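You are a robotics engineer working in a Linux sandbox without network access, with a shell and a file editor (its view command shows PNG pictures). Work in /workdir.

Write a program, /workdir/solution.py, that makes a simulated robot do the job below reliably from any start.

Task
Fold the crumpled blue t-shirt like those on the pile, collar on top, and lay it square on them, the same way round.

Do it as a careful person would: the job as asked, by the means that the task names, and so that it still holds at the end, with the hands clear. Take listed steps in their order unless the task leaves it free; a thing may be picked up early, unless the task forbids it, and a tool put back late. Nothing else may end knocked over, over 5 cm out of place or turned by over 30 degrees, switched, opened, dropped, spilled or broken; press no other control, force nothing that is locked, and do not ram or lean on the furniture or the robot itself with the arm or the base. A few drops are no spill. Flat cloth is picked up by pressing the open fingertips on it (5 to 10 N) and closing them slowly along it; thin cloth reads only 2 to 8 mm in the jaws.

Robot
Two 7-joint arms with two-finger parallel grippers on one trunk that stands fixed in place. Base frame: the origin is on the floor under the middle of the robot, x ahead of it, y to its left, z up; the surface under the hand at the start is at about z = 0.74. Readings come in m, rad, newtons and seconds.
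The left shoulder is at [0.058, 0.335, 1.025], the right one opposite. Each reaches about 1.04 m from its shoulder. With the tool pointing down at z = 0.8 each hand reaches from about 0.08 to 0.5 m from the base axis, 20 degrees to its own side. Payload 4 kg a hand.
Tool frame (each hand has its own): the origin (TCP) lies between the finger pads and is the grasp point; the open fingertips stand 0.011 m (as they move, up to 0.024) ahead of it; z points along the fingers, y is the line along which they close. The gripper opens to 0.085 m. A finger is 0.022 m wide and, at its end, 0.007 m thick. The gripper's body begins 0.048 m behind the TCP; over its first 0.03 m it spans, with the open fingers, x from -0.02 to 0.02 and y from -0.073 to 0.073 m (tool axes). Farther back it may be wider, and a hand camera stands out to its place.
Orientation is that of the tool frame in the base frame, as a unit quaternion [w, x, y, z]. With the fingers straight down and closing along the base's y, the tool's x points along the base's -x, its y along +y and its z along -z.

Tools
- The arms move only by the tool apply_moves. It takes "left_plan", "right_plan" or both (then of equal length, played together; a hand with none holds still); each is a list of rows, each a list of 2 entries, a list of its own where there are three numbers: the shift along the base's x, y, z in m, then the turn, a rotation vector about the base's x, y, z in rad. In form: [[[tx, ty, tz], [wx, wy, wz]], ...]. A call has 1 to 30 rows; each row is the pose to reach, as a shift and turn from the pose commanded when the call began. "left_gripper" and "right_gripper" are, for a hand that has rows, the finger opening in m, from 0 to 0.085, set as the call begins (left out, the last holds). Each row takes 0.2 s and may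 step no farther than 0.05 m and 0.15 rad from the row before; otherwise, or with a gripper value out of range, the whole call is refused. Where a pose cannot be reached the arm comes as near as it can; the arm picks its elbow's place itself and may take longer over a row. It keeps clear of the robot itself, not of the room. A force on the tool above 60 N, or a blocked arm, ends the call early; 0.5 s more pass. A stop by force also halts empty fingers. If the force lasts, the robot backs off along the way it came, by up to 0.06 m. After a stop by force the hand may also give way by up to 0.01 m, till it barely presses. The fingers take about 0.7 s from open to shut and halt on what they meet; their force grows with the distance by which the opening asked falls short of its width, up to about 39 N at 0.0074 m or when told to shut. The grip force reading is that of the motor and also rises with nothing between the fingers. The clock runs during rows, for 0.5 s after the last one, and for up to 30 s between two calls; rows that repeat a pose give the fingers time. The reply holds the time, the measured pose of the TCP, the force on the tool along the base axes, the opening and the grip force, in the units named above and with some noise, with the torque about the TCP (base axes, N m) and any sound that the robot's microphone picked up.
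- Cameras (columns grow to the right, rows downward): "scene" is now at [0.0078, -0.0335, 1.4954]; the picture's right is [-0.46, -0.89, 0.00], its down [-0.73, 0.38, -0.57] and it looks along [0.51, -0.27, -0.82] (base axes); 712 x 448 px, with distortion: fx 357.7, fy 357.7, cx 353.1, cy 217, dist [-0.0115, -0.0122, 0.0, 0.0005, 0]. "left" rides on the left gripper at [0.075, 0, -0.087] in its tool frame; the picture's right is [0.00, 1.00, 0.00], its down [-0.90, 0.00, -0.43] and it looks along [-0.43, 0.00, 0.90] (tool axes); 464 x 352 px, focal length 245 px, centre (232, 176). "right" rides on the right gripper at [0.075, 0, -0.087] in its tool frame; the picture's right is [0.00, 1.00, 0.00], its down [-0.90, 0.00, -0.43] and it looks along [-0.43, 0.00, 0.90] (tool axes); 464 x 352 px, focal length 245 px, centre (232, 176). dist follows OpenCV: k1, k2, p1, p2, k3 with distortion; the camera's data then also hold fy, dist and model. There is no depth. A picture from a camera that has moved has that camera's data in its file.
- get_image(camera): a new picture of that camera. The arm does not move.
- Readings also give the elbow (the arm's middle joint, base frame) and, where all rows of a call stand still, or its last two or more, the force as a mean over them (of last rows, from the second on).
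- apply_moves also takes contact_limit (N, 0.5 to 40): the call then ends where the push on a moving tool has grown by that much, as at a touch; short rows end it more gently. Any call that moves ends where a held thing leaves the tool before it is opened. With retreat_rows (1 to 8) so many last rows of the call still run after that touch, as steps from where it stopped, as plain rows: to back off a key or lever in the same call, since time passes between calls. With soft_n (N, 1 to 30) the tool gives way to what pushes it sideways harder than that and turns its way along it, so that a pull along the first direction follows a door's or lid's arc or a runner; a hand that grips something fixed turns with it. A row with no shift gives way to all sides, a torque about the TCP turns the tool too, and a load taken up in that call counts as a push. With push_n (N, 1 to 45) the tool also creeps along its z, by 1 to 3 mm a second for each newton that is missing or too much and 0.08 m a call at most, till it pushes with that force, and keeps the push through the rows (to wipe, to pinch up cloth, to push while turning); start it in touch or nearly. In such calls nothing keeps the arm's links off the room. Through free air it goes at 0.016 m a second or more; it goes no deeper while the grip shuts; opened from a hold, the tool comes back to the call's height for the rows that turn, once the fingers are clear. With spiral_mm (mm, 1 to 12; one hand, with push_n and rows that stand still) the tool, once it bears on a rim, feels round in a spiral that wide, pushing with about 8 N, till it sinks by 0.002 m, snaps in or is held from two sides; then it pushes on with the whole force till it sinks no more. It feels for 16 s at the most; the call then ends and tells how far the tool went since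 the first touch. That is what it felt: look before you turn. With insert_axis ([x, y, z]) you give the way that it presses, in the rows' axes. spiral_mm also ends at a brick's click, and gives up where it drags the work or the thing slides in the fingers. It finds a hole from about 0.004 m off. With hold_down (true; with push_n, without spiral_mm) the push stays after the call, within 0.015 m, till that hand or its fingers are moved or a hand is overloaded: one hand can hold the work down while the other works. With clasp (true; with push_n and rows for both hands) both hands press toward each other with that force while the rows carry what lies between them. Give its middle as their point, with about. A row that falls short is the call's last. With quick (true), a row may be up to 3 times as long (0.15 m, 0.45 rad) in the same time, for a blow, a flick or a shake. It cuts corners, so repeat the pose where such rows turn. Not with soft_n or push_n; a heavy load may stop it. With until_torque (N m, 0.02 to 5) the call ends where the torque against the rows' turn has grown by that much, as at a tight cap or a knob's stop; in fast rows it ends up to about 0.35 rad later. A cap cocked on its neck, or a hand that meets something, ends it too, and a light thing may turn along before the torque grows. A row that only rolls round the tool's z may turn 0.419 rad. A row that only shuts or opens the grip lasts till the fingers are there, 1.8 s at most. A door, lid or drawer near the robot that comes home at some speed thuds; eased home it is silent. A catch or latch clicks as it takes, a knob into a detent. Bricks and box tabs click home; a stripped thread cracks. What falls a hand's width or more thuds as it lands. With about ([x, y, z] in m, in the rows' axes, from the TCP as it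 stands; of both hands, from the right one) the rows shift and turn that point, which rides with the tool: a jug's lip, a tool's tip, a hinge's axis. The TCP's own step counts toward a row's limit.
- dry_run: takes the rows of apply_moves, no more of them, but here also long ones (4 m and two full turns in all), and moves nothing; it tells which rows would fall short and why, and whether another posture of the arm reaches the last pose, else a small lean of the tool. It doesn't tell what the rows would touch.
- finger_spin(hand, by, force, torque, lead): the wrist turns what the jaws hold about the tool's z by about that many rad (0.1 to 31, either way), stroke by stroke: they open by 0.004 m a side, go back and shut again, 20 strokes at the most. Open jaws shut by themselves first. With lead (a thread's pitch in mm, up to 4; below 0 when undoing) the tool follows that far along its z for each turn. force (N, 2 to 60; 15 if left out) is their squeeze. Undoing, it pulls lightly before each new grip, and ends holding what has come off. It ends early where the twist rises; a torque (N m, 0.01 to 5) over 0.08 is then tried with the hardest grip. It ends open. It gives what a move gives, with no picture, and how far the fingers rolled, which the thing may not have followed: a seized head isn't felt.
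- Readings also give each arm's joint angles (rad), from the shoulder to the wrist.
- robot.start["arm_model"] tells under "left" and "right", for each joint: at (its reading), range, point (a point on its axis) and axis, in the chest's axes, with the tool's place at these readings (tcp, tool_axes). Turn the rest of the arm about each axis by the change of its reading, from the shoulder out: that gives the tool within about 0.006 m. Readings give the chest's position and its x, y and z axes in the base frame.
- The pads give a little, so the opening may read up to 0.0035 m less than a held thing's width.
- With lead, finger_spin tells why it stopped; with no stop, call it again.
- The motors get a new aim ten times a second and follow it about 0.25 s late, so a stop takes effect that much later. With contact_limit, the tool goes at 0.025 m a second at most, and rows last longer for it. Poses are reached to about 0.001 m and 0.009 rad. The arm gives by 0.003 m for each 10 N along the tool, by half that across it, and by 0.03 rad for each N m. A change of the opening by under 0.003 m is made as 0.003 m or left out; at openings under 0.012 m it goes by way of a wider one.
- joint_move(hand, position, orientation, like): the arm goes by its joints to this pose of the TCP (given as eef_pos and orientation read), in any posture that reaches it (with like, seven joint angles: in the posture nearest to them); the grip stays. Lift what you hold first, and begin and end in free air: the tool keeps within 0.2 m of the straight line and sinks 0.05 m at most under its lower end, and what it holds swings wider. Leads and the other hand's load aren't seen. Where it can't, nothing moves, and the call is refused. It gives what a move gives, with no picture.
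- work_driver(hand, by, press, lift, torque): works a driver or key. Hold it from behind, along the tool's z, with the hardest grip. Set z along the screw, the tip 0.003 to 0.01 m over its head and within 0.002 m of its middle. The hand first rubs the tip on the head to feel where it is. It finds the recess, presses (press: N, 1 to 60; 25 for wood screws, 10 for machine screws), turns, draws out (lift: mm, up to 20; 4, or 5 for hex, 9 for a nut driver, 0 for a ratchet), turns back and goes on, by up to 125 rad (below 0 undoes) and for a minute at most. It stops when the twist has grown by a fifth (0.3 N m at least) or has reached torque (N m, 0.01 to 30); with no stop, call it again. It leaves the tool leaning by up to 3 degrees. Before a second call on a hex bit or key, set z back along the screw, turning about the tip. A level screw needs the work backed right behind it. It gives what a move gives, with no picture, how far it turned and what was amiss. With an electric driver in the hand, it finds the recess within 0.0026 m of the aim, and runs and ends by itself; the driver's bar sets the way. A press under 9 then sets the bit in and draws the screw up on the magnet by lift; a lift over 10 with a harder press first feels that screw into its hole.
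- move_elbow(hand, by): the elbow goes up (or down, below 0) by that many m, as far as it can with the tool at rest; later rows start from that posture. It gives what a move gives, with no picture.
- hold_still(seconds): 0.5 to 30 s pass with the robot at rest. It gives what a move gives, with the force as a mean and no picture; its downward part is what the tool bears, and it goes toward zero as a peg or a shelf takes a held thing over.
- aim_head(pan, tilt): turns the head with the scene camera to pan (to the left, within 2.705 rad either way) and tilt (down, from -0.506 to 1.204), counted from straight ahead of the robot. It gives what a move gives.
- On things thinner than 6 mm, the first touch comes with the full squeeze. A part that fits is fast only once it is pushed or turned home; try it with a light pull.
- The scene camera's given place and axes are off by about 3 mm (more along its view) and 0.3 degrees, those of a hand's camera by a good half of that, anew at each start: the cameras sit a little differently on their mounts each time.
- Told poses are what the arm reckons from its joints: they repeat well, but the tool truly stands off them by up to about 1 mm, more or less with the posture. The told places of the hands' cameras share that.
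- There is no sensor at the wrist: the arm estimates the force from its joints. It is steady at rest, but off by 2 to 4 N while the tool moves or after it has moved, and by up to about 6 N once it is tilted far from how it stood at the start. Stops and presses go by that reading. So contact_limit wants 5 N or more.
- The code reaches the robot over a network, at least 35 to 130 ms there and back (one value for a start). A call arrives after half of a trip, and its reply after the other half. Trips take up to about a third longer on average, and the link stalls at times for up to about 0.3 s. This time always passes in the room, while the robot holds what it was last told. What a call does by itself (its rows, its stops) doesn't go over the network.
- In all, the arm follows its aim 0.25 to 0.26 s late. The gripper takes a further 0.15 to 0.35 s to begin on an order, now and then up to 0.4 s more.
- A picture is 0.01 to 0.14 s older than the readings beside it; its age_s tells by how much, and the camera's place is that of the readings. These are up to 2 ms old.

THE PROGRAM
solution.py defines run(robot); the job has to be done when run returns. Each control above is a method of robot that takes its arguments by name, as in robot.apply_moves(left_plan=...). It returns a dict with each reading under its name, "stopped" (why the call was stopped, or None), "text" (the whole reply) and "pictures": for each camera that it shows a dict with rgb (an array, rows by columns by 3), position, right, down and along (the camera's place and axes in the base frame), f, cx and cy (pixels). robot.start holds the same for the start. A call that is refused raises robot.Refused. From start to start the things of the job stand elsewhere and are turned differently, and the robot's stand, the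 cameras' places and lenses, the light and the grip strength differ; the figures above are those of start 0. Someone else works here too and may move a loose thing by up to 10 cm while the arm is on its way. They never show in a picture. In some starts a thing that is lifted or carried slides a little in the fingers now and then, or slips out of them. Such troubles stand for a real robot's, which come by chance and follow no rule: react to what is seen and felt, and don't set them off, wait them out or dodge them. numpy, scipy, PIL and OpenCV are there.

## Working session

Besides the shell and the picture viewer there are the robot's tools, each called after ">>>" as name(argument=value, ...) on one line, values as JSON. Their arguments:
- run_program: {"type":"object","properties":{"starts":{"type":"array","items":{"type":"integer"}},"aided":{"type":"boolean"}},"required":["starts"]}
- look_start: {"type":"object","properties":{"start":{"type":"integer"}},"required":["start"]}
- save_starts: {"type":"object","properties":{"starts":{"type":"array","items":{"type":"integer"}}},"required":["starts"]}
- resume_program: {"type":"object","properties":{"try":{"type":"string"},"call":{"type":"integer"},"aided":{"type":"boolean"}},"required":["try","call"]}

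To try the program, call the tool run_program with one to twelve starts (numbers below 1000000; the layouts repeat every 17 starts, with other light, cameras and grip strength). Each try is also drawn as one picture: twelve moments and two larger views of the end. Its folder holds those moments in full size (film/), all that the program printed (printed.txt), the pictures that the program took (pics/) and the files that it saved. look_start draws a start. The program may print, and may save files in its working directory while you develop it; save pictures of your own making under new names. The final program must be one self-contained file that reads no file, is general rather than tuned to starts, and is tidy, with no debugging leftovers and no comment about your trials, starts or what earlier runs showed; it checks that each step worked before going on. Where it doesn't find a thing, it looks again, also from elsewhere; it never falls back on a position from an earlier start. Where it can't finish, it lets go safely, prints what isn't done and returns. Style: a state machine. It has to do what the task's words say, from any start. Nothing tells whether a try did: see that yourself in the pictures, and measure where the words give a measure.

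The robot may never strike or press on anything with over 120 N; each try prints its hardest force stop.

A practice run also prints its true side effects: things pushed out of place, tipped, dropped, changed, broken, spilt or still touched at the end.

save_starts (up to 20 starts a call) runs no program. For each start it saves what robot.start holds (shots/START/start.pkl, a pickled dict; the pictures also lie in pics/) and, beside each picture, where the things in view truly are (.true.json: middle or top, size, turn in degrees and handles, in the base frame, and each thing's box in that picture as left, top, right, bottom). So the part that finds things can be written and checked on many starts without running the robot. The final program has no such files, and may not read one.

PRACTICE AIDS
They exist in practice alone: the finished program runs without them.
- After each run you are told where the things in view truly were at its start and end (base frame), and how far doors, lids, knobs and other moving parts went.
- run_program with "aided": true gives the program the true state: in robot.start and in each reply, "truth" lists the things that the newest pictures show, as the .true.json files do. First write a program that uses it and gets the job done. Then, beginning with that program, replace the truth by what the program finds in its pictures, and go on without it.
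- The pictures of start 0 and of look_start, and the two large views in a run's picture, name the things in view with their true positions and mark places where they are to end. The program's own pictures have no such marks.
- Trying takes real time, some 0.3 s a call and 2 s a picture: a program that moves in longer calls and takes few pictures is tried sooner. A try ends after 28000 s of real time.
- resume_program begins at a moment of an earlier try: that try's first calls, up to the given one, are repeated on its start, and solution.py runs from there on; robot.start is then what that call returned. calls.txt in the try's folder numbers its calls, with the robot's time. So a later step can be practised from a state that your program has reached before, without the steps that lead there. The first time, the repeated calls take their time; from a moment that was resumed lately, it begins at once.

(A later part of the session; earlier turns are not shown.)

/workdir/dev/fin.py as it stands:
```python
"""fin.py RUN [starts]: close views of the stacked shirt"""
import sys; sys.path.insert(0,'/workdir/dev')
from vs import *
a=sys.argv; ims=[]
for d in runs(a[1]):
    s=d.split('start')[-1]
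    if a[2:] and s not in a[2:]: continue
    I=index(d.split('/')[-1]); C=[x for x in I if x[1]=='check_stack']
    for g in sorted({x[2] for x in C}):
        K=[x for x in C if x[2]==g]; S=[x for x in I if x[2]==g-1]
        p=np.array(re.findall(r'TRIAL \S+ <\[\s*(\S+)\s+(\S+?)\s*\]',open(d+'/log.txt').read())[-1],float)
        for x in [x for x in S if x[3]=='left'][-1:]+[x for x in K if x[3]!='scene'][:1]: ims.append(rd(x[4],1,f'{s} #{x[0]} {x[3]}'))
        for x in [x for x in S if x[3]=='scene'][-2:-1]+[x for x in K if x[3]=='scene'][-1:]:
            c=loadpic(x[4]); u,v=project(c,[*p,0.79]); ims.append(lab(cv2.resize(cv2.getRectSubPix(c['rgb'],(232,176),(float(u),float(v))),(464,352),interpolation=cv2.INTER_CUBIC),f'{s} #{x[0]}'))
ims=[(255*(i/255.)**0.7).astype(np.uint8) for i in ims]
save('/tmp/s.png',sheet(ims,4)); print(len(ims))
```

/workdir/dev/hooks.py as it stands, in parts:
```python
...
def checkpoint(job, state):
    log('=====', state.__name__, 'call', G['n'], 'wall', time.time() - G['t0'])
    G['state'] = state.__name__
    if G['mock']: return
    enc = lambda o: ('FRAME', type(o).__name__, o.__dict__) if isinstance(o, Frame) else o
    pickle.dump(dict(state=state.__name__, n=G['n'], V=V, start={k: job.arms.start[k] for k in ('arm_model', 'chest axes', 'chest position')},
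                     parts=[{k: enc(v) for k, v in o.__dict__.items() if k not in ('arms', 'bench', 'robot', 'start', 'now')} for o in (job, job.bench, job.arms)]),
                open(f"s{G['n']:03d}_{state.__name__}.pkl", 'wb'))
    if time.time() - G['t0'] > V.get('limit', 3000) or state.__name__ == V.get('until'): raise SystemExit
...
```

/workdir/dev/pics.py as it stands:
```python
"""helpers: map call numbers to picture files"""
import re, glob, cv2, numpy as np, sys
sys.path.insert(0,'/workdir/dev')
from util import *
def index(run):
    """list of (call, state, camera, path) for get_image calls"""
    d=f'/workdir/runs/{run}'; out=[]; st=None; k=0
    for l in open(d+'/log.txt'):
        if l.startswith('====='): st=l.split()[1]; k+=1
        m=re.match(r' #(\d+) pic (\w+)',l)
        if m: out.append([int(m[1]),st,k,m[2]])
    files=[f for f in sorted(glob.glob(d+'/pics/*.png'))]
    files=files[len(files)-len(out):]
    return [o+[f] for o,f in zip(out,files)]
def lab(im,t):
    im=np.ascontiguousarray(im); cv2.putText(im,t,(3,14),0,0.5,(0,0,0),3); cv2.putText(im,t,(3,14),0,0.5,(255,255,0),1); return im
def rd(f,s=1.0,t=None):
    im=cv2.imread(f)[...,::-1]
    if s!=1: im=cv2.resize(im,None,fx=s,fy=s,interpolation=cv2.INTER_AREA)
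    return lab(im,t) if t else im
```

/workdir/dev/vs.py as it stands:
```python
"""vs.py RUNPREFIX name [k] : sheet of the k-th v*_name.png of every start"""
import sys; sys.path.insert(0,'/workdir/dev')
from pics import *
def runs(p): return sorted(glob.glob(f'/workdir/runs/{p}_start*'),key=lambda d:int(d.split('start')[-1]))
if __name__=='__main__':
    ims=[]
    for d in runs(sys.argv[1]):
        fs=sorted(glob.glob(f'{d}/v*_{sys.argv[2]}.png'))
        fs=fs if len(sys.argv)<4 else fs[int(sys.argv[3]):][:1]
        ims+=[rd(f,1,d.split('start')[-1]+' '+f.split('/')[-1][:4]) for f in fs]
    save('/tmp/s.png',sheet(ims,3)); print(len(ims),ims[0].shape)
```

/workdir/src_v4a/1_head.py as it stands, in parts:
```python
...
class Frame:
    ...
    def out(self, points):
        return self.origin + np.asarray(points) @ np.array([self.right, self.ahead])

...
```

View /tmp/s.png

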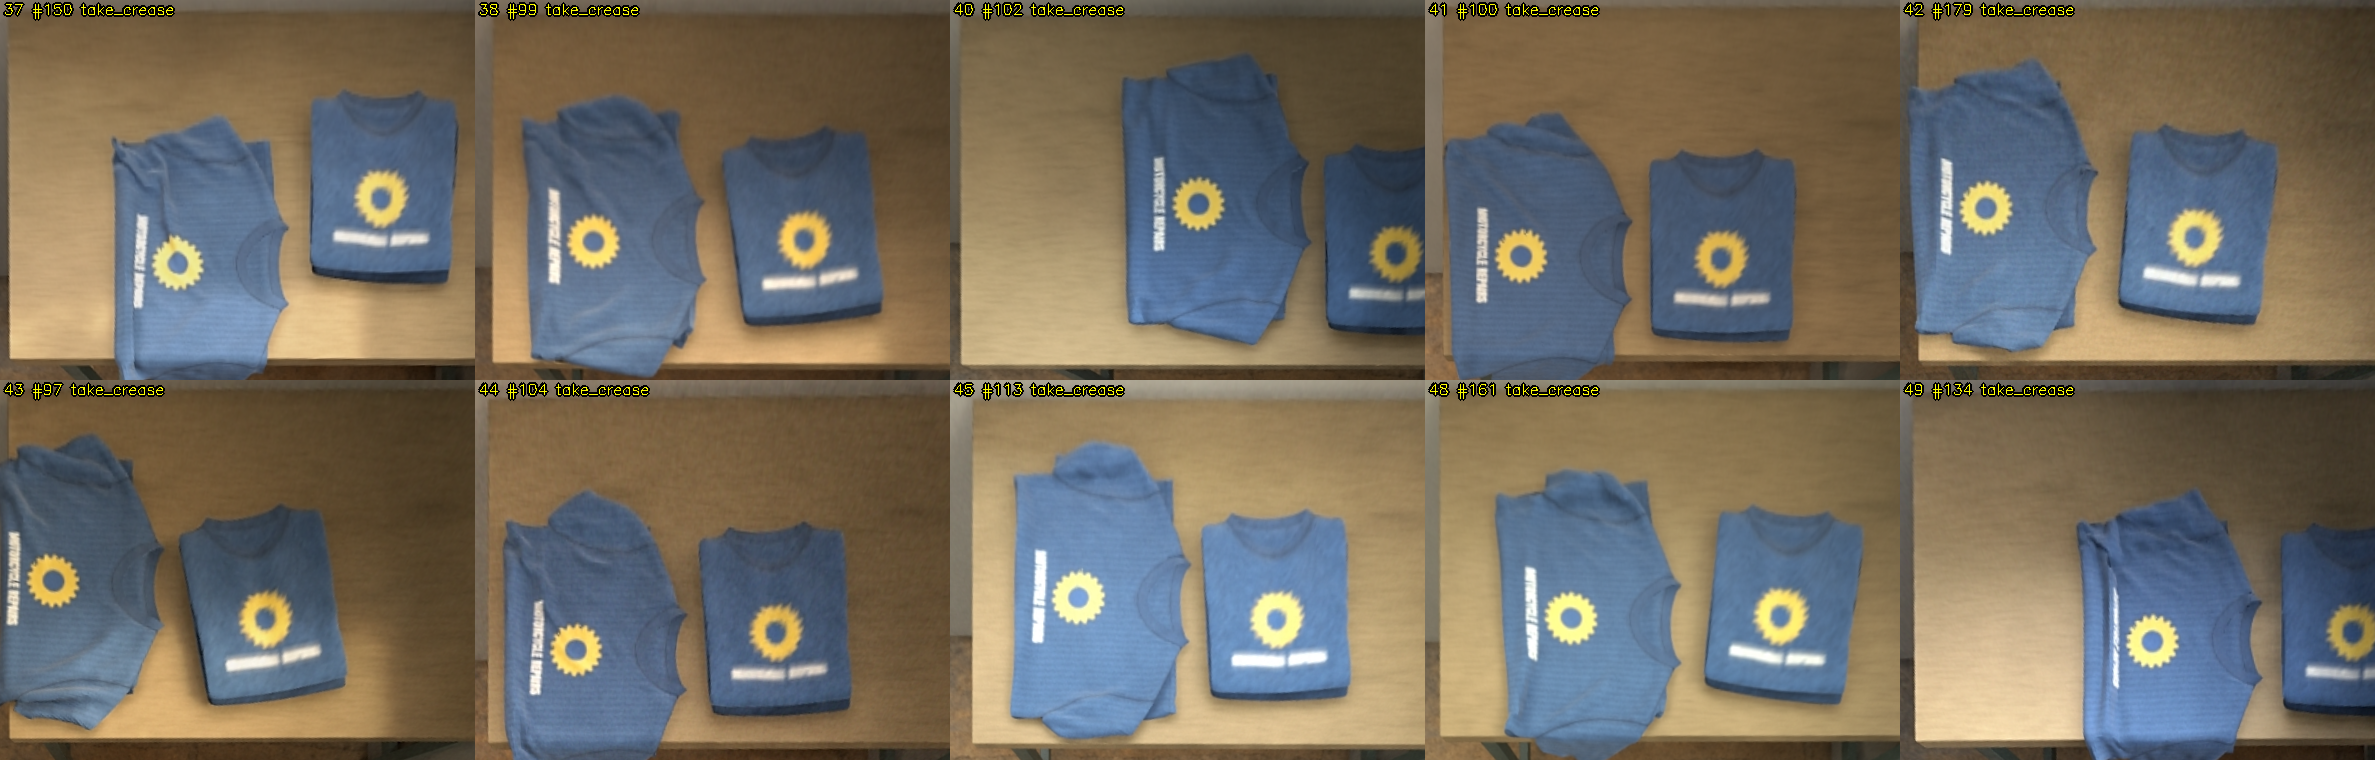

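```bash
cd /workdir && sed -i "s/re.findall(r' w(\\\\S+)',nxt)/re.findall(r' w(0\\\\S+)',nxt)/" dev/cr.py && python dev/cr.py 014 015 | sed 's/hem \[\[.*inside/inside/'; for s in 42 48; do awk '/===== take_crease/,/===== check/' runs/015_start$s/log.txt | grep -v "pic" | head -12 | cut -c1-190; done; cat dev/ps.py | head -30
```

```text
014_start18 waist 0.3263 inside hem by 17 z 0.007 w ['0.0064', '0.0077'] ['0.0072', '0.0072', '0.0067', '0.0067'] hem z [1.113, 0.85]
014_start20 waist 0.3085 inside hem by -20 z 0.006 w ['0.0072', '0.0048'] ['0.0044', '0.0044', '0.0044', '0.0044'] hem z [0.964, 0.753]
014_start21 waist 0.3128 inside hem by -63 z 0.007 w ['0.0048', '0.0043'] ['0.0043', '0.0043', '0.0043', '0.0043'] hem z [1.108, 0.839]
014_start23 waist 0.3204 inside hem by 7 z 0.007 w ['0.0036', '0.0056'] ['0.0048', '0.0048', '0.0048', '0.0048'] hem z [1.09, 0.859]
014_start29 waist 0.3232 inside hem by 15 z 0.006 w ['0.0088', '0.0064'] ['0.0044', '0.0044', '0.0044', '0.004'] hem z [1.108, 0.848]
014_start33 waist 0.3138 inside hem by 0 z 0.007 w ['0.0072', '0.0072'] ['0.0067', '0.0067', '0.0064', '0.0064'] hem z [1.121, 0.834]
015_start37 waist 0.3379 inside hem by 27 z 0.009 w ['0.0056', '0.0017'] ['0.0017', '0.0017', '0.0017', '0.0017'] hem z [0.864, 0.742]
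015_start38 waist 0.3324 inside hem by 17 z 0.011 w ['0.0065', '0.0053'] ['0.0053', '0.0053', '0.0053', '0.0053'] hem z [1.111, 0.832]
015_start40 waist 0.3154 inside hem by 29 z 0.011 w ['0.002', '0.0064'] ['0.0064', '0.006', '0.006', '0.006'] hem z [0.756, 0.754]
015_start41 waist 0.3188 inside hem by -3 z 0.012 w ['0.0035', '0.0023'] ['0.002', '0.002', '0.002', '0.002'] hem z [0.91, 0.742]
015_start42 waist 0.311 inside hem by 30 z 0.01 w ['0.0045', '0.0033'] ['0.0024', '0.0024', '0.0027', '0.0024'] hem z [0.915, 0.742]
015_start44 waist 0.3193 inside hem by 11 z 0.009 w ['0.0036', '0.0072'] ['0.0068', '0.0068', '0.0043', '0.004'] hem z [1.083, 0.81]
015_start45 waist 0.3363 inside hem by 30 z 0.008 w ['0.0072', '0.0076'] ['0.0067', '0.0067', '0.0065', '0.0067'] hem z [1.112, 0.803]
015_start48 waist 0.3259 inside hem by 12 z 0.009 w ['0.0044', '0.006'] ['0.0028', '0.0028', '0.0028', '0.0024'] hem z [0.861, 0.742]
===== take_crease call 178.0 wall 3839.5397
HALF <[0.6   0.069] -90.6 []> <[0.601 0.218] -87.4 []> waist 0.311
 #180 apply_moves l11,r11 real 4 t=304.1 | [0.744 0.205 0.085] F[-1.1, -0.5, -1.7] w0.0453 e0.29 | [ 0.755 -0.056  0.089] F[0.6, -0.1, 1.3] w0.0447 e-0.11 
 #184 apply_moves l3,r3 real 7 t=305.8 | [0.744 0.204 0.005] F[-0.4, -0.2, 1.4] w0.0453 e0.28 | [ 0.756 -0.054  0.009] F[0.9, 0.3, 2.3] w0.0447 e-0.11 
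 #185 apply_moves l2,r2 real 16 t=306.8 | [0.745 0.204 0.004] F[-0.8, -0.4, 4.3] w0.0453 e0.28 | [ 0.756 -0.054  0.008] F[0.1, 2.2, 4.5] w0.0453 e-0.11 
 #186 apply_moves l1,r1 real 97 t=312.5 | [0.745 0.202 0.006] F[-1.7, -0.2, 7.4] w0.0045 e0.28 | [ 0.759 -0.053  0.01 ] F[0.5, 1.8, 6.9] w0.0033 e-0.11 
===== stack call 188.0 wall 3973.8556
 #189 apply_moves l11,r11 real 44 t=315.6 | [0.624 0.206 0.444] F[-0.2, -2.3, -2.8] w0.0045 e0.32 | [ 0.638 -0.057  0.444] F[-0.6, 0.9, -2.0] w0.0024 e-0.25 
   miss 0.0064
 #190 hold_still  real 10 t=316.7 | [0.624 0.206 0.444] F[-0.4, -2.5, -2.2] w0.0045 e0.32 | [ 0.638 -0.057  0.444] F[-0.6, 0.8, -1.8] w0.0024 e-0.25 
 #192 apply_moves l23,r23 real 70 t=322.9 | [ 0.41  -0.226  0.559] F[-2.0, -1.6, -3.3] w0.0039 e0.27 | [ 0.668 -0.255  0.56 ] F[0.2, -0.1, -1.7] w0.0027 e-0.35 
 #194 apply_moves l11,r11 real 35 t=326.2 | [ 0.381 -0.497  0.274] F[-2.9, -2.3, -2.7] w0.0039 e0.06 | [ 0.64  -0.525  0.275] F[-1.2, -0.7, 0.1] w0.0024 e-0.39 
===== take_crease call 160.0 wall 3535.5043
HALF <[0.583 0.091] -88.0 []> <[0.579 0.225] -86.4 []> waist 0.3259
 #162 apply_moves l11,r11 real 4 t=258.1 | [0.721 0.214 0.084] F[-0.7, -0.8, -0.4] w0.0452 e0.29 | [ 0.739 -0.058  0.088] F[1.8, 1.1, -1.0] w0.0452 e-0.12 
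 #166 apply_moves l2,r2 real 8 t=259.6 | [0.721 0.214 0.005] F[-4.6, 0.3, 2.8] w0.0452 e0.29 | [ 0.737 -0.056  0.008] F[0.6, 0.9, 0.6] w0.0452 e-0.14 
 #167 apply_moves l2,r2 real 13 t=260.6 | [0.721 0.214 0.004] F[-4.2, 0.4, 4.8] w0.0452 e0.29 | [ 0.739 -0.056  0.007] F[-1.7, 0.5, 4.8] w0.0456 e-0.14 
 #168 apply_moves l1,r1 real 106 t=266.2 | [0.722 0.213 0.007] F[-0.9, -0.8, 6.6] w0.0044 e0.30 | [ 0.741 -0.055  0.009] F[2.1, 2.2, 6.5] w0.006 e-0.14 
===== stack call 170.0 wall 3676.683
 #171 apply_moves l11,r11 real 50 t=269.9 | [0.601 0.216 0.446] F[0.2, -1.6, -2.3] w0.004 e0.32 | [ 0.619 -0.059  0.441] F[-0.1, 1.6, -1.7] w0.0028 e-0.25 
   miss 0.0091
 #172 hold_still  real 8 t=271.0 | [0.601 0.216 0.446] F[0.1, -1.6, -2.0] w0.004 e0.32 | [ 0.619 -0.059  0.442] F[0.0, 1.6, -1.7] w0.0028 e-0.25 
 #174 apply_moves l23,r23 real 55 t=276.4 | [ 0.456 -0.206  0.562] F[0.5, 3.9, -0.2] w0.004 e0.28 | [ 0.726 -0.238  0.562] F[0.8, 2.5, -2.6] w0.0028 e-0.35 
 #176 apply_moves l11,r11 real 38 t=279.4 | [ 0.424 -0.476  0.278] F[0.2, 3.9, -1.5] w0.004 e0.07 | [ 0.694 -0.509  0.278] F[0.3, 1.4, -0.7] w0.0024 e-0.40 
"""ps.py RUNPREFIX state camera k [scale] [cols] [starts..]: k-th picture of that camera in the first such state of each start"""
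import sys; sys.path.insert(0,'/workdir/dev')
from vs import *
a=sys.argv; ims=[]
for d in runs(a[1]):
    if a[7:] and d.split('start')[-1] not in a[7:]: continue
    I=[x for x in index(d.split('/')[-1]) if x[1]==a[2]]
    if not I: continue
    I=[x for x in I if x[2]==I[0][2] and x[3] in a[3].split(',')]
    I=I if a[4]=='all' else [I[int(k)] for k in a[4].split(',') if int(k)<len(I)]
    ims+=[rd(x[4],float(a[5]) if a[5:] else 0.75,d.split('start')[-1]+f' #{x[0]} {x[3]}') for x in I]
save('/tmp/s.png',sheet(ims,int(a[6]) if a[6:] else 3)); print(len(ims))
```

```bash
cd /workdir && python dev/ps.py 015 take_crease right 1 1 4
```

```text
8
```

View /tmp/s.png

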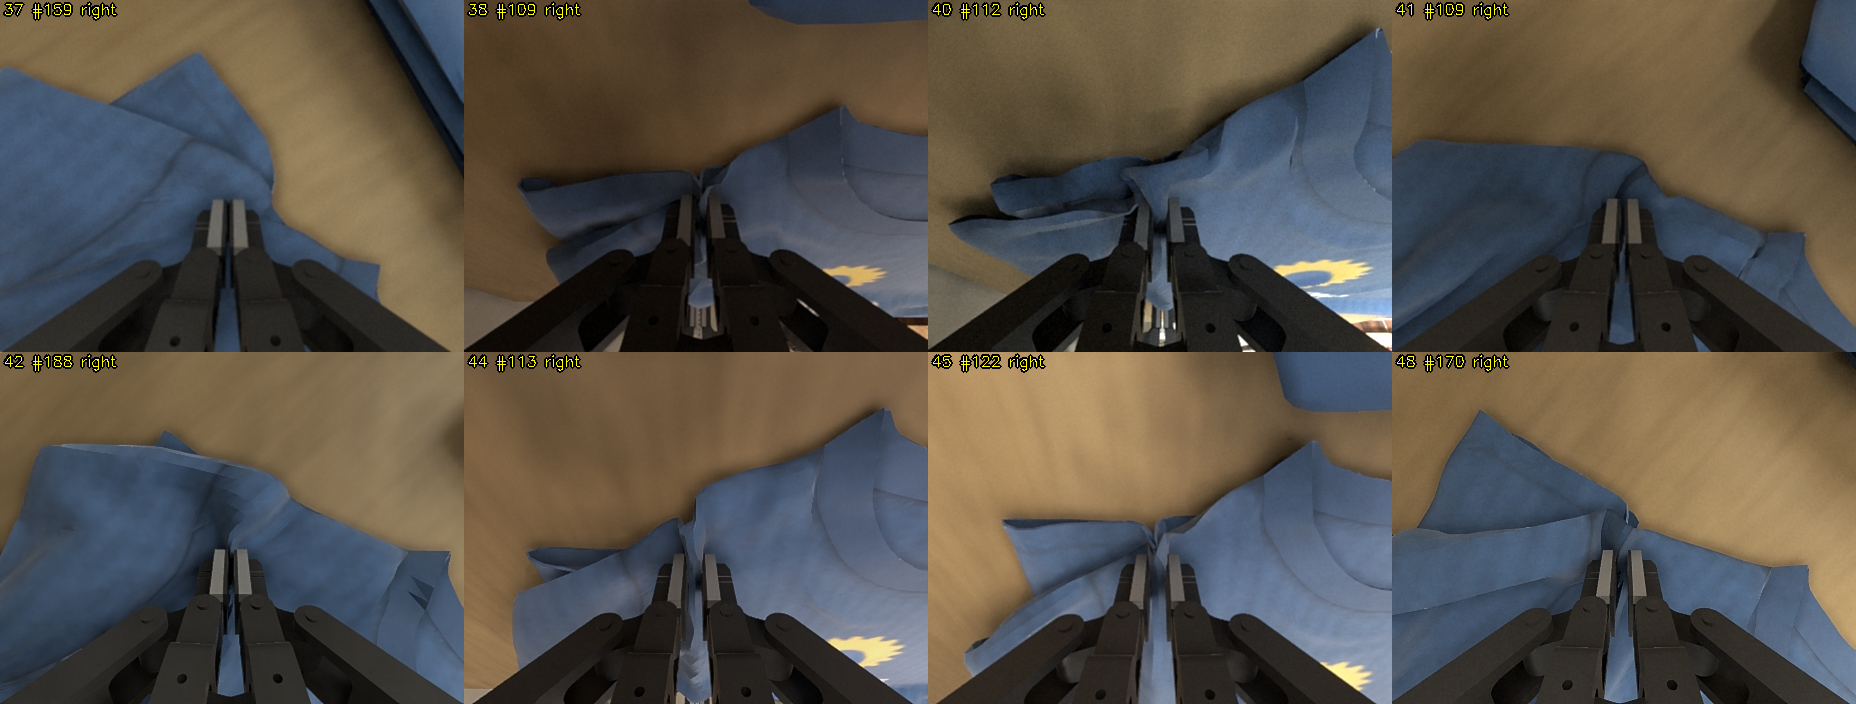

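```bash
cd /workdir && cat > dev/att.py <<'E'
"""att.py state RUNS: lean and yaw of both hands at the state's last hand pictures"""
import sys,json; sys.path.insert(0,'/workdir/dev')
from vs import *
for r in sys.argv[2:]:
  for d in runs(r):
    I=[x for x in index(d.split('/')[-1]) if x[1]==sys.argv[1]]; out=[]
    for h in('left','right'):
        J=[x for x in I if x[3]==h]
        if not J: continue
        c=json.load(open(J[-1][4].replace('.png','.json'))); a,dn,rt=(np.array(c[k]) for k in('along','down','right'))
        z=-0.43*dn+0.9*a; x=-0.9*dn-0.43*a; p=np.array(c['position'])-0.075*x+0.109*z
        out.append(f"{h} at {p[:2].round(3)} lean {np.degrees(np.arccos(-z[2]/np.linalg.norm(z))):.0f} yaw {np.degrees(np.arctan2(x[1],x[0])):.0f}")
    if out: print(d.split('/')[-1],*out,sep=' | ')
E
python dev/att.py take_crease 014 015; python dev/att.py take_waist 014 015
```

```text
014_start18 | left at [0.655 0.143] lean 0 yaw -90 | right at [ 0.654 -0.124] lean 0 yaw -90
014_start20 | left at [0.728 0.166] lean 0 yaw -89 | right at [ 0.734 -0.119] lean 11 yaw -88
014_start21 | left at [0.731 0.163] lean 0 yaw -87 | right at [ 0.743 -0.12 ] lean 10 yaw -87
014_start23 | left at [0.712 0.201] lean 0 yaw -92 | right at [ 0.705 -0.074] lean 0 yaw -92
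014_start29 | left at [0.701 0.146] lean 0 yaw -91 | right at [ 0.696 -0.124] lean 0 yaw -91
014_start33 | left at [0.649 0.154] lean 0 yaw -87 | right at [ 0.659 -0.126] lean 0 yaw -88
015_start37 | left at [0.74 0.27] lean 0 yaw -90 | right at [0.745 0.012] lean 26 yaw -32
015_start38 | left at [0.733 0.257] lean 0 yaw -89 | right at [ 0.739 -0.   ] lean 28 yaw -89
015_start40 | left at [0.711 0.309] lean 0 yaw -88 | right at [0.717 0.05 ] lean 28 yaw -89
015_start41 | left at [0.742 0.219] lean 1 yaw -88 | right at [ 0.754 -0.046] lean 28 yaw -44
015_start42 | left at [0.746 0.202] lean 0 yaw -88 | right at [ 0.76  -0.055] lean 28 yaw -43
015_start44 | left at [0.726 0.247] lean 0 yaw -90 | right at [ 0.729 -0.015] lean 20 yaw -90
015_start45 | left at [0.74  0.187] lean 0 yaw -91 | right at [ 0.734 -0.073] lean 12 yaw -91
015_start48 | left at [0.722 0.214] lean 1 yaw -86 | right at [ 0.743 -0.056] lean 20 yaw -48
014_start17 | left at [0.739 0.388] lean 0 yaw -62 | right at [ 0.738 -0.041] lean 9 yaw 58
014_start18 | left at [0.707 0.397] lean 0 yaw -78 | right at [ 0.735 -0.021] lean 17 yaw 83
014_start20 | left at [0.76  0.293] lean 1 yaw -58 | right at [ 0.768 -0.129] lean 11 yaw 62
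014_start21 | left at [0.719 0.17 ] lean 1 yaw -43 | right at [ 0.724 -0.258] lean 0 yaw 47
014_start23 | left at [0.714 0.431] lean 0 yaw -60 | right at [0.729 0.009] lean 11 yaw 60
014_start26 | left at [0.733 0.   ] lean 16 yaw -82 | right at [ 0.702 -0.428] lean 0 yaw 78
014_start27 | left at [0.786 0.107] lean 12 yaw -43 | right at [ 0.8   -0.314] lean 11 yaw 47
014_start29 | left at [0.704 0.371] lean 0 yaw -82 | right at [ 0.68  -0.059] lean 1 yaw 78
014_start33 | left at [0.703 0.22 ] lean 0 yaw -61 | right at [ 0.685 -0.212] lean 0 yaw 59
015_start35 | left at [0.694 0.404] lean 1 yaw -57 | right at [ 0.68  -0.023] lean 1 yaw 53
015_start37 | left at [0.783 0.281] lean 7 yaw -52 | right at [ 0.811 -0.143] lean 20 yaw 59
015_start38 | left at [0.777 0.133] lean 10 yaw -57 | right at [ 0.766 -0.283] lean 2 yaw 53
015_start40 | left at [0.719 0.478] lean 0 yaw -60 | right at [0.684 0.041] lean 6 yaw 51
015_start41 | left at [0.791 0.053] lean 23 yaw -70 | right at [ 0.794 -0.365] lean 20 yaw 67
015_start42 | left at [0.674 0.008] lean 1 yaw -64 | right at [ 0.722 -0.425] lean 0 yaw 76
015_start43 | left at [0.735 0.038] lean 9 yaw -73 | right at [ 0.707 -0.384] lean 0 yaw 67
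015_start44 | left at [0.764 0.086] lean 12 yaw -67 | right at [ 0.792 -0.339] lean 20 yaw 70
015_start45 | left at [0.684 0.086] lean 1 yaw -69 | right at [ 0.689 -0.344] lean 0 yaw 72
015_start48 | left at [0.755 0.19 ] lean 3 yaw -68 | right at [ 0.789 -0.237] lean 15 yaw 72
015_start49 | left at [0.796 0.402] lean 19 yaw -58 | right at [ 0.771 -0.015] lean 16 yaw 52
```

```bash
cd /workdir && for s in 38 44 45; do grep -E "SURVEY|SQUARE|VARIANT" runs/015_start$s/log.txt | cut -c1-170; grep "pic scene" runs/015_start$s/log.txt | tail -1 | cut -c1-520; grep "PILE MOVED" runs/015_start$s/log.txt; done; python - <<'E'
import json,glob
f=sorted(glob.glob('/workdir/shots/4/pics/*scene*.true.json'))[0]
for x in json.load(open(f)): print(x) if isinstance(x,dict) else print(x, json.load(open(f))[x])
E
cat dev/st.py; python dev/fin.py 015
```

```text
VARIANT {'first': None, 'off': (0, 0), 'anyface': 0, 'waist': 0.332, 'inset': 0.022, 'ridge': 55, 'allowance': 0.008, 'bite': (0.02, 0.032), 'opening': 0.045, 'overshoot'
SURVEY [0.3525, 1.0525, -0.85, 0.35] badge <[ 0.578 -0.6  ] 5.5 []> pile <[ 0.609 -0.599] 5.1 [0.274 0.343]> 0.0359 [0.0965, 0.1119, -0.0172]
SQUARE [0.0145, -0.0328] [-0.0022, -0.0319] 0.6151
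 #167 pic scene {'centre': [0.599, -0.607, 0.791], 'top_z': 0.828, 'corners': [[0.778, -0.729, 0.784], [0.734, -0.447, 0.792], [0.431, -0.494, 0.802], [0.456, -0.737, 0.801]], 'own_corners': [[0.752, -0.534, 0.784], [0.745, -0.634, 0.781], [0.649, -0.532, 0.78], [0.653, -0.653, 0.791]], 'neck': [0.774, -0.586, 0.781]} []
PILE MOVED <[ 0.578 -0.273] 5.5 []> <[ 0.574 -0.262] 6.7 []>
PILE MOVED <[ 0.578 -0.617] 6.9 []> <[ 0.593 -0.633] 7.8 []>
VARIANT {'first': None, 'off': (0, 0), 'anyface': 0, 'waist': 0.332, 'inset': 0.022, 'ridge': 70, 'allowance': 0.008, 'bite': (0.02, 0.032), 'opening': 0.045, 'overshoot'
SURVEY [0.395, 1.095, -0.895, 0.305] badge <[ 0.594 -0.655] 2.9 []> pile <[ 0.625 -0.655] 2.2 [0.275 0.344]> 0.0365 [0.1957, -0.0137, 0.1689]
SQUARE [0.0072, -0.0182] [-0.0017, -0.0307] -1.6177
 #169 pic scene {'centre': [0.601, -0.658, 0.792], 'top_z': 0.827, 'corners': [[0.79, -0.793, 0.789], [0.774, -0.502, 0.789], [0.452, -0.523, 0.802], [0.448, -0.783, 0.791]], 'own_corners': [[0.723, -0.612, 0.784], [0.671, -0.667, 0.785], [0.663, -0.584, 0.78], [0.683, -0.701, 0.787]], 'neck': [0.802, -0.658, 0.781]} []
PILE MOVED <[ 0.594 -0.276] 2.9 []> <[ 0.59  -0.262] 3.2 []>
PILE MOVED <[ 0.607 -0.663] 0.9 []> <[ 0.616 -0.67 ] 3.6 []>
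VARIANT {'first': None, 'off': (0, 0), 'anyface': 0, 'waist': 0.332, 'inset': 0.022, 'ridge': 70, 'allowance': 0.008, 'bite': (0.02, 0.032), 'opening': 0.045, 'overshoot'
SURVEY [0.295, 0.995, -0.905, 0.295] badge <[ 0.528 -0.663] 1.4 []> pile <[ 0.558 -0.664] 1.0 [0.276 0.345]> 0.0368 [-0.0494, -0.1415, 0.0932]
 #160 pic scene {'centre': [0.528, -0.31, 0.79], 'top_z': 0.818, 'corners': [[0.696, -0.443, 0.785], [0.682, -0.159, 0.802], [0.369, -0.185, 0.797], [0.367, -0.451, 0.804]], 'own_corners': [[0.685, -0.24, 0.781], [0.659, -0.322, 0.781], [0.557, -0.251, 0.78], [0.578, -0.305, 0.8]], 'neck': [0.706, -0.308, 0.782]} 
PILE MOVED <[ 0.528 -0.311] 1.4 []> <[ 0.526 -0.303] 2.5 []>
time_s 0.0
things [{'name': 'blue work t-shirt', 'centre': [0.536, -0.216, 0.782], 'corners': [[0.67, -0.217, 0.749], [0.489, -0.08, 0.808], [0.459, -0.297, 0.742], [0.599, -0.368, 0.742]], 'top_z': 0.864, 'own_corners': [[0.472, -0.269, 0.741], [0.566, -0.243, 0.799], [0.496, -0.335, 0.741], [0.503, -0.205, 0.741]], 'lies_open': 0.14, 'neck': [0.552, -0.301, 0.742], 'box': [248, 204, 364, 282]}, {'name': 'folded blue t-shirt', 'centre': [0.616, -0.595, 0.769], 'size': [0.286, 0.372, 0.02], 'yaw': -84.0, 'tilt': 0, 'foot_top_z': [0.76, 0.779], 'box': [345, 127, 489, 228]}, {'name': 'folded blue t-shirt', 'centre': [0.621, -0.597, 0.749], 'size': [0.286, 0.372, 0.02], 'yaw': -87.0, 'tilt': 0, 'foot_top_z': [0.736, 0.762], 'box': [352, 170, 490, 234]}]
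"""st.py RUN [starts]: true corners during stack in pile coordinates (mm): u right, v ahead, h over the pile"""
import sys,re,glob,numpy as np
for d in sorted(glob.glob(f'/workdir/runs/{sys.argv[1]}_*')):
    s=d.split('start')[-1]; T=open(d+'/log.txt').read()
    if (sys.argv[2:] and s not in sys.argv[2:]) or 'TRIAL' not in T: continue
    x,y,a=map(float,re.findall(r'TRIAL \S+ <\[\s*(\S+)\s+(\S+?)\s*\] (\S+)',T)[0]); a=np.radians(a)
    M=np.array([[np.sin(a),-np.cos(a),0],[np.cos(a),np.sin(a),0],[0,0,1]]); f=lambda p:'(%4d %4d %3d)'%tuple(1000*M@(np.array(p)-[x,y,0.779]))
    print('==',s,*re.findall(r'waist (\S+)\n',T),'   hemL hemR tipL tipR | top | corners')
    for l in T[T.index('===== stack'):].split('===== return')[0].splitlines():
        if 'pic scene {' in l:
            t=eval(l[l.index('{'):l.index('}')+1]); print(l.split()[0],*map(f,t['own_corners']),'|',round(1000*(t['top_z']-.779)),round(1000*(t['centre'][2]-.779)),'|',*([f(c)[:10] for c in t['corners']] if t['top_z']<.9 else []))
16
```

View /tmp/s.png

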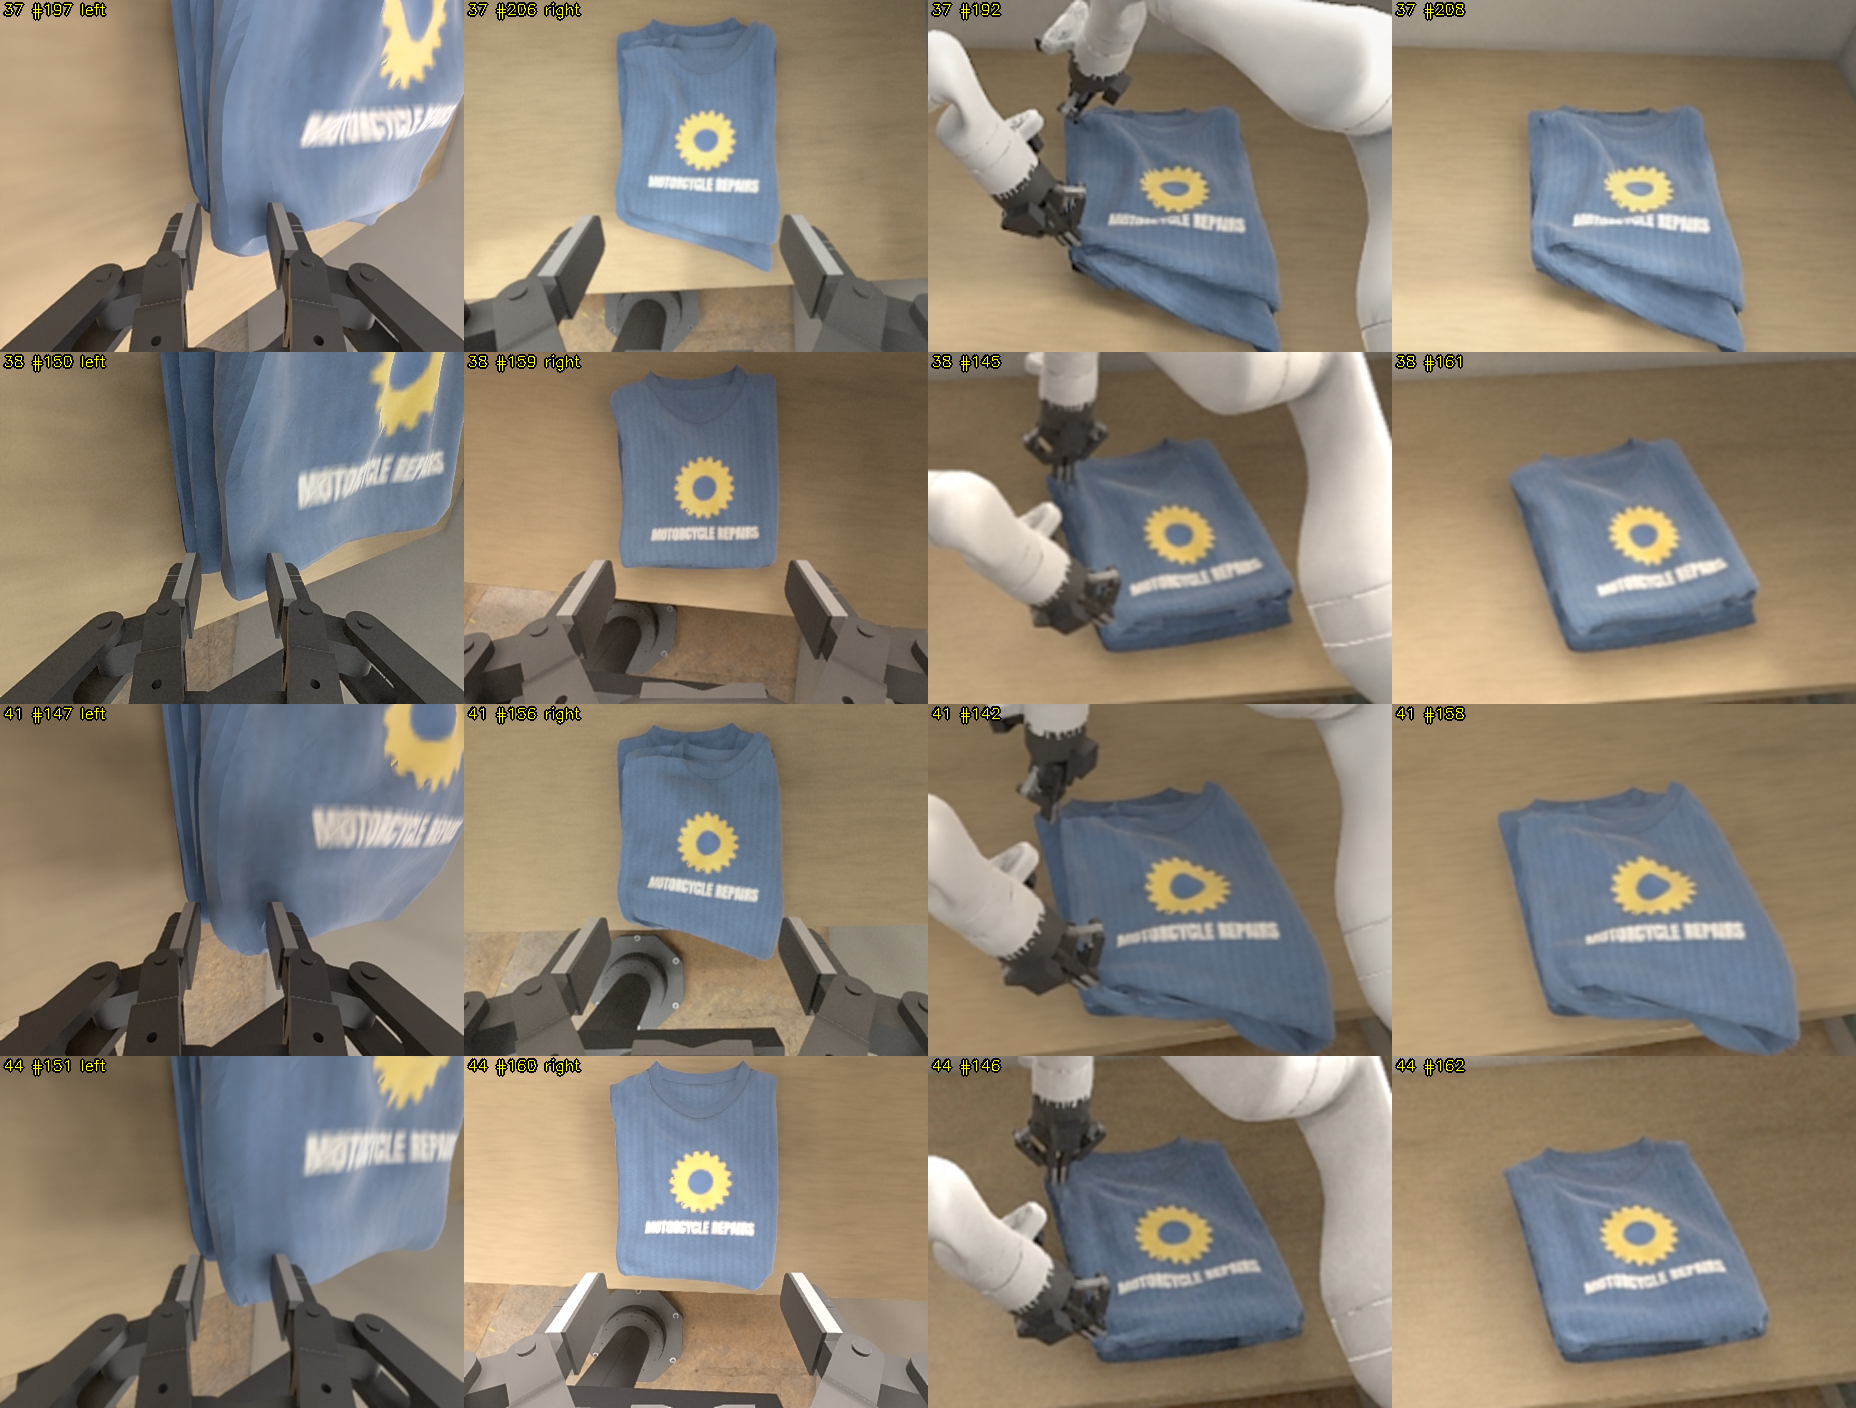

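```bash
cd /workdir && awk '/===== stack/,/===== raise/' runs/015_start40/log.txt | grep -v "pic" | head -12 | cut -c1-190; grep -n -A3 "^113\|^ *113" runs/015_start40/calls.txt | cut -c1-400; echo; grep SURVEY runs/015_start43/log.txt; awk '/===== fetch/,0' runs/015_start43/log.txt | grep -v "pic" | cut -c1-190
```

```text
===== stack call 112.0 wall 2601.6675
   swivel right 22.7433
 #113 move_elbow  real 42 t=184.0 | [0.711 0.31  0.006] F[-2.8, -0.6, 6.9] w0.002 e0.35 | [0.718 0.05  0.011] F[1.1, -2.0, 6.0] w0.0064 e-0.23 
   swivel right 14.8312 [0.26, 1.279, -0.237, 0.653, -0.271, 1.079, -1.745]
 #114 apply_moves l4,r4 real 57 t=186.2 | [0.683 0.309 0.097] F[-1.2, -2.1, 0.9] w0.002 e0.35 | [0.688 0.045 0.098] F[0.2, -0.8, -2.3] w0.006 e-0.15 
   swivel right 20.6405
 #115 move_elbow  real 21 t=187.2 | [0.683 0.31  0.097] F[-1.5, -2.1, 1.0] w0.002 e0.35 | [0.688 0.045 0.098] F[0.0, -1.0, -1.7] w0.006 e-0.15 
   swivel right 20.0458 [0.457, 1.354, -0.021, 0.061, -0.155, 1.702, -2.039]
 #116 apply_moves l3,r3 real 20 t=188.2 | [0.673 0.31  0.125] F[0.2, -2.1, 0.4] w0.002 e0.35 | [0.688 0.045 0.098] F[-0.1, -0.5, -1.6] w0.006 e-0.15 
SETBACK row 1 steps farther than a row can; nothing moved
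===== recover call 117.0 wall 2748.9726
 #118 apply_moves r1 real 28 t=189.8 | [0.673 0.31  0.125] F[-0.5, -1.7, 0.2] w0.002 e0.35 | [0.688 0.045 0.098] F[-0.2, 0.0, -0.2] w0.0596 e-0.15 
113:113 184.0 s move_elbow
114-114 186.2 s apply_moves
115-115 187.2 s move_elbow
116-116 188.2 s apply_moves

SURVEY [0.2425, 0.9425, -0.9875, 0.2125] badge <[ 0.472 -0.778] 8.2 []> pile <[ 0.504 -0.776] 7.9 [0.275 0.344]> 0.0306 [-0.0282, 0.0857, -0.1074]
===== fetch_pile call 88.0 wall 2193.768
 #89 apply_moves r13 real 6 t=160.6 | [0.559 0.328 0.62 ] F[3.1, 0.3, 0.1] w0.04 e0.33 | [ 0.529 -0.953  0.086] F[0.6, 0.1, 0.2] w0.0853 e-0.64 
 #90 apply_moves r30 real 14 t=167.2 | [0.558 0.328 0.62 ] F[2.3, -0.9, 1.2] w0.04 e0.33 | [ 0.524 -0.461 -0.001] F[0.3, -6.0, 8.1] w0.0853 e-0.34 
   miss 0.0051
 #91 hold_still  real 3 t=168.3 | [0.558 0.328 0.62 ] F[2.4, -0.7, 1.2] w0.04 e0.33 | [ 0.524 -0.461 -0.001] F[0.4, -6.1, 8.3] w0.0853 e-0.34 
 #93 apply_moves r5 real 3 t=170.8 | [0.559 0.328 0.62 ] F[1.9, -0.6, 1.2] w0.04 e0.33 | [ 0.528 -0.43   0.141] F[1.4, 0.0, 1.5] w0.0853 e-0.35 
   miss 0.0052
 #94 hold_still  real 1 t=171.9 | [0.559 0.328 0.62 ] F[1.9, -0.5, 1.2] w0.04 e0.33 | [ 0.528 -0.43   0.141] F[1.5, 0.1, 1.4] w0.0853 e-0.35 
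 #95 joint_move  real 6 t=176.0 | [0.559 0.328 0.62 ] F[2.7, -0.1, 0.4] w0.04 e0.33 | [ 0.557 -0.329  0.619] F[0.2, -1.4, -0.1] w0.0853 e-0.34 
PILE MOVED <[ 0.472 -0.309] 8.2 []> <[ 0.465 -0.294] 9.7 []>
===== take_crease call 96.0 wall 2230.0598
SETBACK the halved shirt does not lie face up
===== recover call 98.0 wall 2233.4169
 #99 apply_moves l1,r1 real 2 t=177.9 | [0.559 0.328 0.62 ] F[2.7, -0.1, 0.4] w0.06 e0.33 | [ 0.558 -0.329  0.619] F[-0.1, -1.1, 0.0] w0.0604 e-0.34 
print area 69.875
sleeve fit <[0.558 0.591] 268.7 []> 0.72 face up 1.0
 #102 apply_moves l11 real 5 t=181.7 | [0.292 0.046 0.082] F[0.5, 0.5, 0.1] w0.05 e0.23 | [ 0.558 -0.329  0.619] F[-0.1, -1.8, 0.9] w0.0604 e-0.34 
 #105 apply_moves l2 real 8 t=182.9 | [0.293 0.046 0.003] F[0.8, 1.4, 5.2] w0.0504 e0.17 | [ 0.558 -0.329  0.619] F[-0.2, -1.4, 0.5] w0.0604 e-0.34 
 #106 apply_moves l2 real 18 t=183.9 | [0.292 0.046 0.003] F[0.3, 1.3, 6.8] w0.0504 e0.17 | [ 0.557 -0.329  0.619] F[-0.3, -1.3, 0.4] w0.0604 e-0.34 
 #107 apply_moves l1 real 52 t=186.5 | [0.293 0.046 0.006] F[0.9, 0.0, 6.1] w0.006 e0.17 | [ 0.558 -0.329  0.619] F[-0.3, -1.3, 0.5] w0.0604 e-0.34 
===== raise_shirt call 108.0 wall 2327.0207
   swivel left 9.6824
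 #109 move_elbow  real 22 t=187.5 | [0.293 0.046 0.006] F[0.9, 0.0, 6.0] w0.006 e0.17 | [ 0.558 -0.329  0.619] F[-0.2, -1.3, 0.5] w0.0604 e-0.34 
   swivel left 9.6827 [0.695, 0.642, -0.258, 2.115, 0.386, 0.424, -1.295]
 #110 apply_moves l11 real 109 t=191.8 | [ 0.491 -0.54   0.314] F[-0.7, -0.5, -1.2] w0.0056 e0.04 | [ 0.558 -0.329  0.619] F[-0.3, -2.1, 0.5] w0.0604 e-0.34 
   swivel left 30.6262
 #111 move_elbow  real 45 t=194.2 | [ 0.49  -0.54   0.315] F[-0.5, -0.4, 0.4] w0.0056 e0.02 | [ 0.558 -0.329  0.619] F[-0.4, -2.4, 0.5] w0.0604 e-0.34 
   swivel left 6.2408 [1.002, 1.059, -0.086, 0.625, -0.529, 0.408, -0.628]
 #112 apply_moves l3 real 38 t=195.9 | [ 0.514 -0.606  0.334] F[-0.3, 0.1, -0.8] w0.0056 e-0.02 | [ 0.558 -0.329  0.619] F[-0.1, -2.6, 0.4] w0.0604 e-0.34 
   miss 0.084
 #113 hold_still  real 21 t=197.0 | [ 0.514 -0.606  0.331] F[-1.4, -1.2, -0.9] w0.0056 e-0.02 | [ 0.558 -0.329  0.619] F[-0.2, -2.4, 0.4] w0.0604 e-0.34 
SETBACK a hand fell short of its aim
===== recover call 114.0 wall 2565.561
 #115 apply_moves r1 real 15 t=197.9 | [ 0.514 -0.606  0.331] F[-1.4, -1.1, -0.8] w0.0056 e-0.02 | [ 0.558 -0.329  0.619] F[-0.3, -2.4, 0.4] w0.0604 e-0.34 
===== raise_shirt call 115.0 wall 2580.7123
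   swivel left 37.9833
 #116 move_elbow  real 16 t=198.8 | [ 0.514 -0.606  0.331] F[-1.4, -1.2, -0.9] w0.0056 e-0.02 | [ 0.558 -0.329  0.619] F[-0.2, -2.3, 0.3] w0.0604 e-0.34 
   swivel left 37.9833 [1.014, 1.408, -0.223, 0.04, -0.578, 0.449, -0.539]
 #117 apply_moves l3 real 33 t=200.4 | [ 0.513 -0.606  0.334] F[-1.3, -1.1, 1.2] w0.0056 e-0.02 | [ 0.558 -0.329  0.619] F[-0.2, -2.4, 0.3] w0.0604 e-0.34 
 #118 apply_moves l2 real 52 t=203.0 | [ 0.513 -0.606  0.336] F[-1.1, -1.0, -1.0] w0.0056 e-0.02 | [ 0.558 -0.329  0.619] F[-0.2, -2.4, 0.3] w0.0604 e-0.34 
   miss 0.1677
 #119 hold_still  real 22 t=204.1 | [ 0.513 -0.606  0.336] F[-1.1, -1.0, -0.9] w0.0056 e-0.02 | [ 0.558 -0.329  0.619] F[-0.2, -2.5, 0.4] w0.0604 e-0.34 
SETBACK a hand fell short of its aim
END wall 2706.7251
```

```bash
cd /workdir && python dev/vs.py 015 sleeve
```

```text
51 (324, 524, 3)
```

View /tmp/s.png

```text
read_image /tmp/s.png failed: ret.returncode=1, ret.stderr=b'convert: the picture is 1572x5508 pixels; each side may be at most 4096\n'
```

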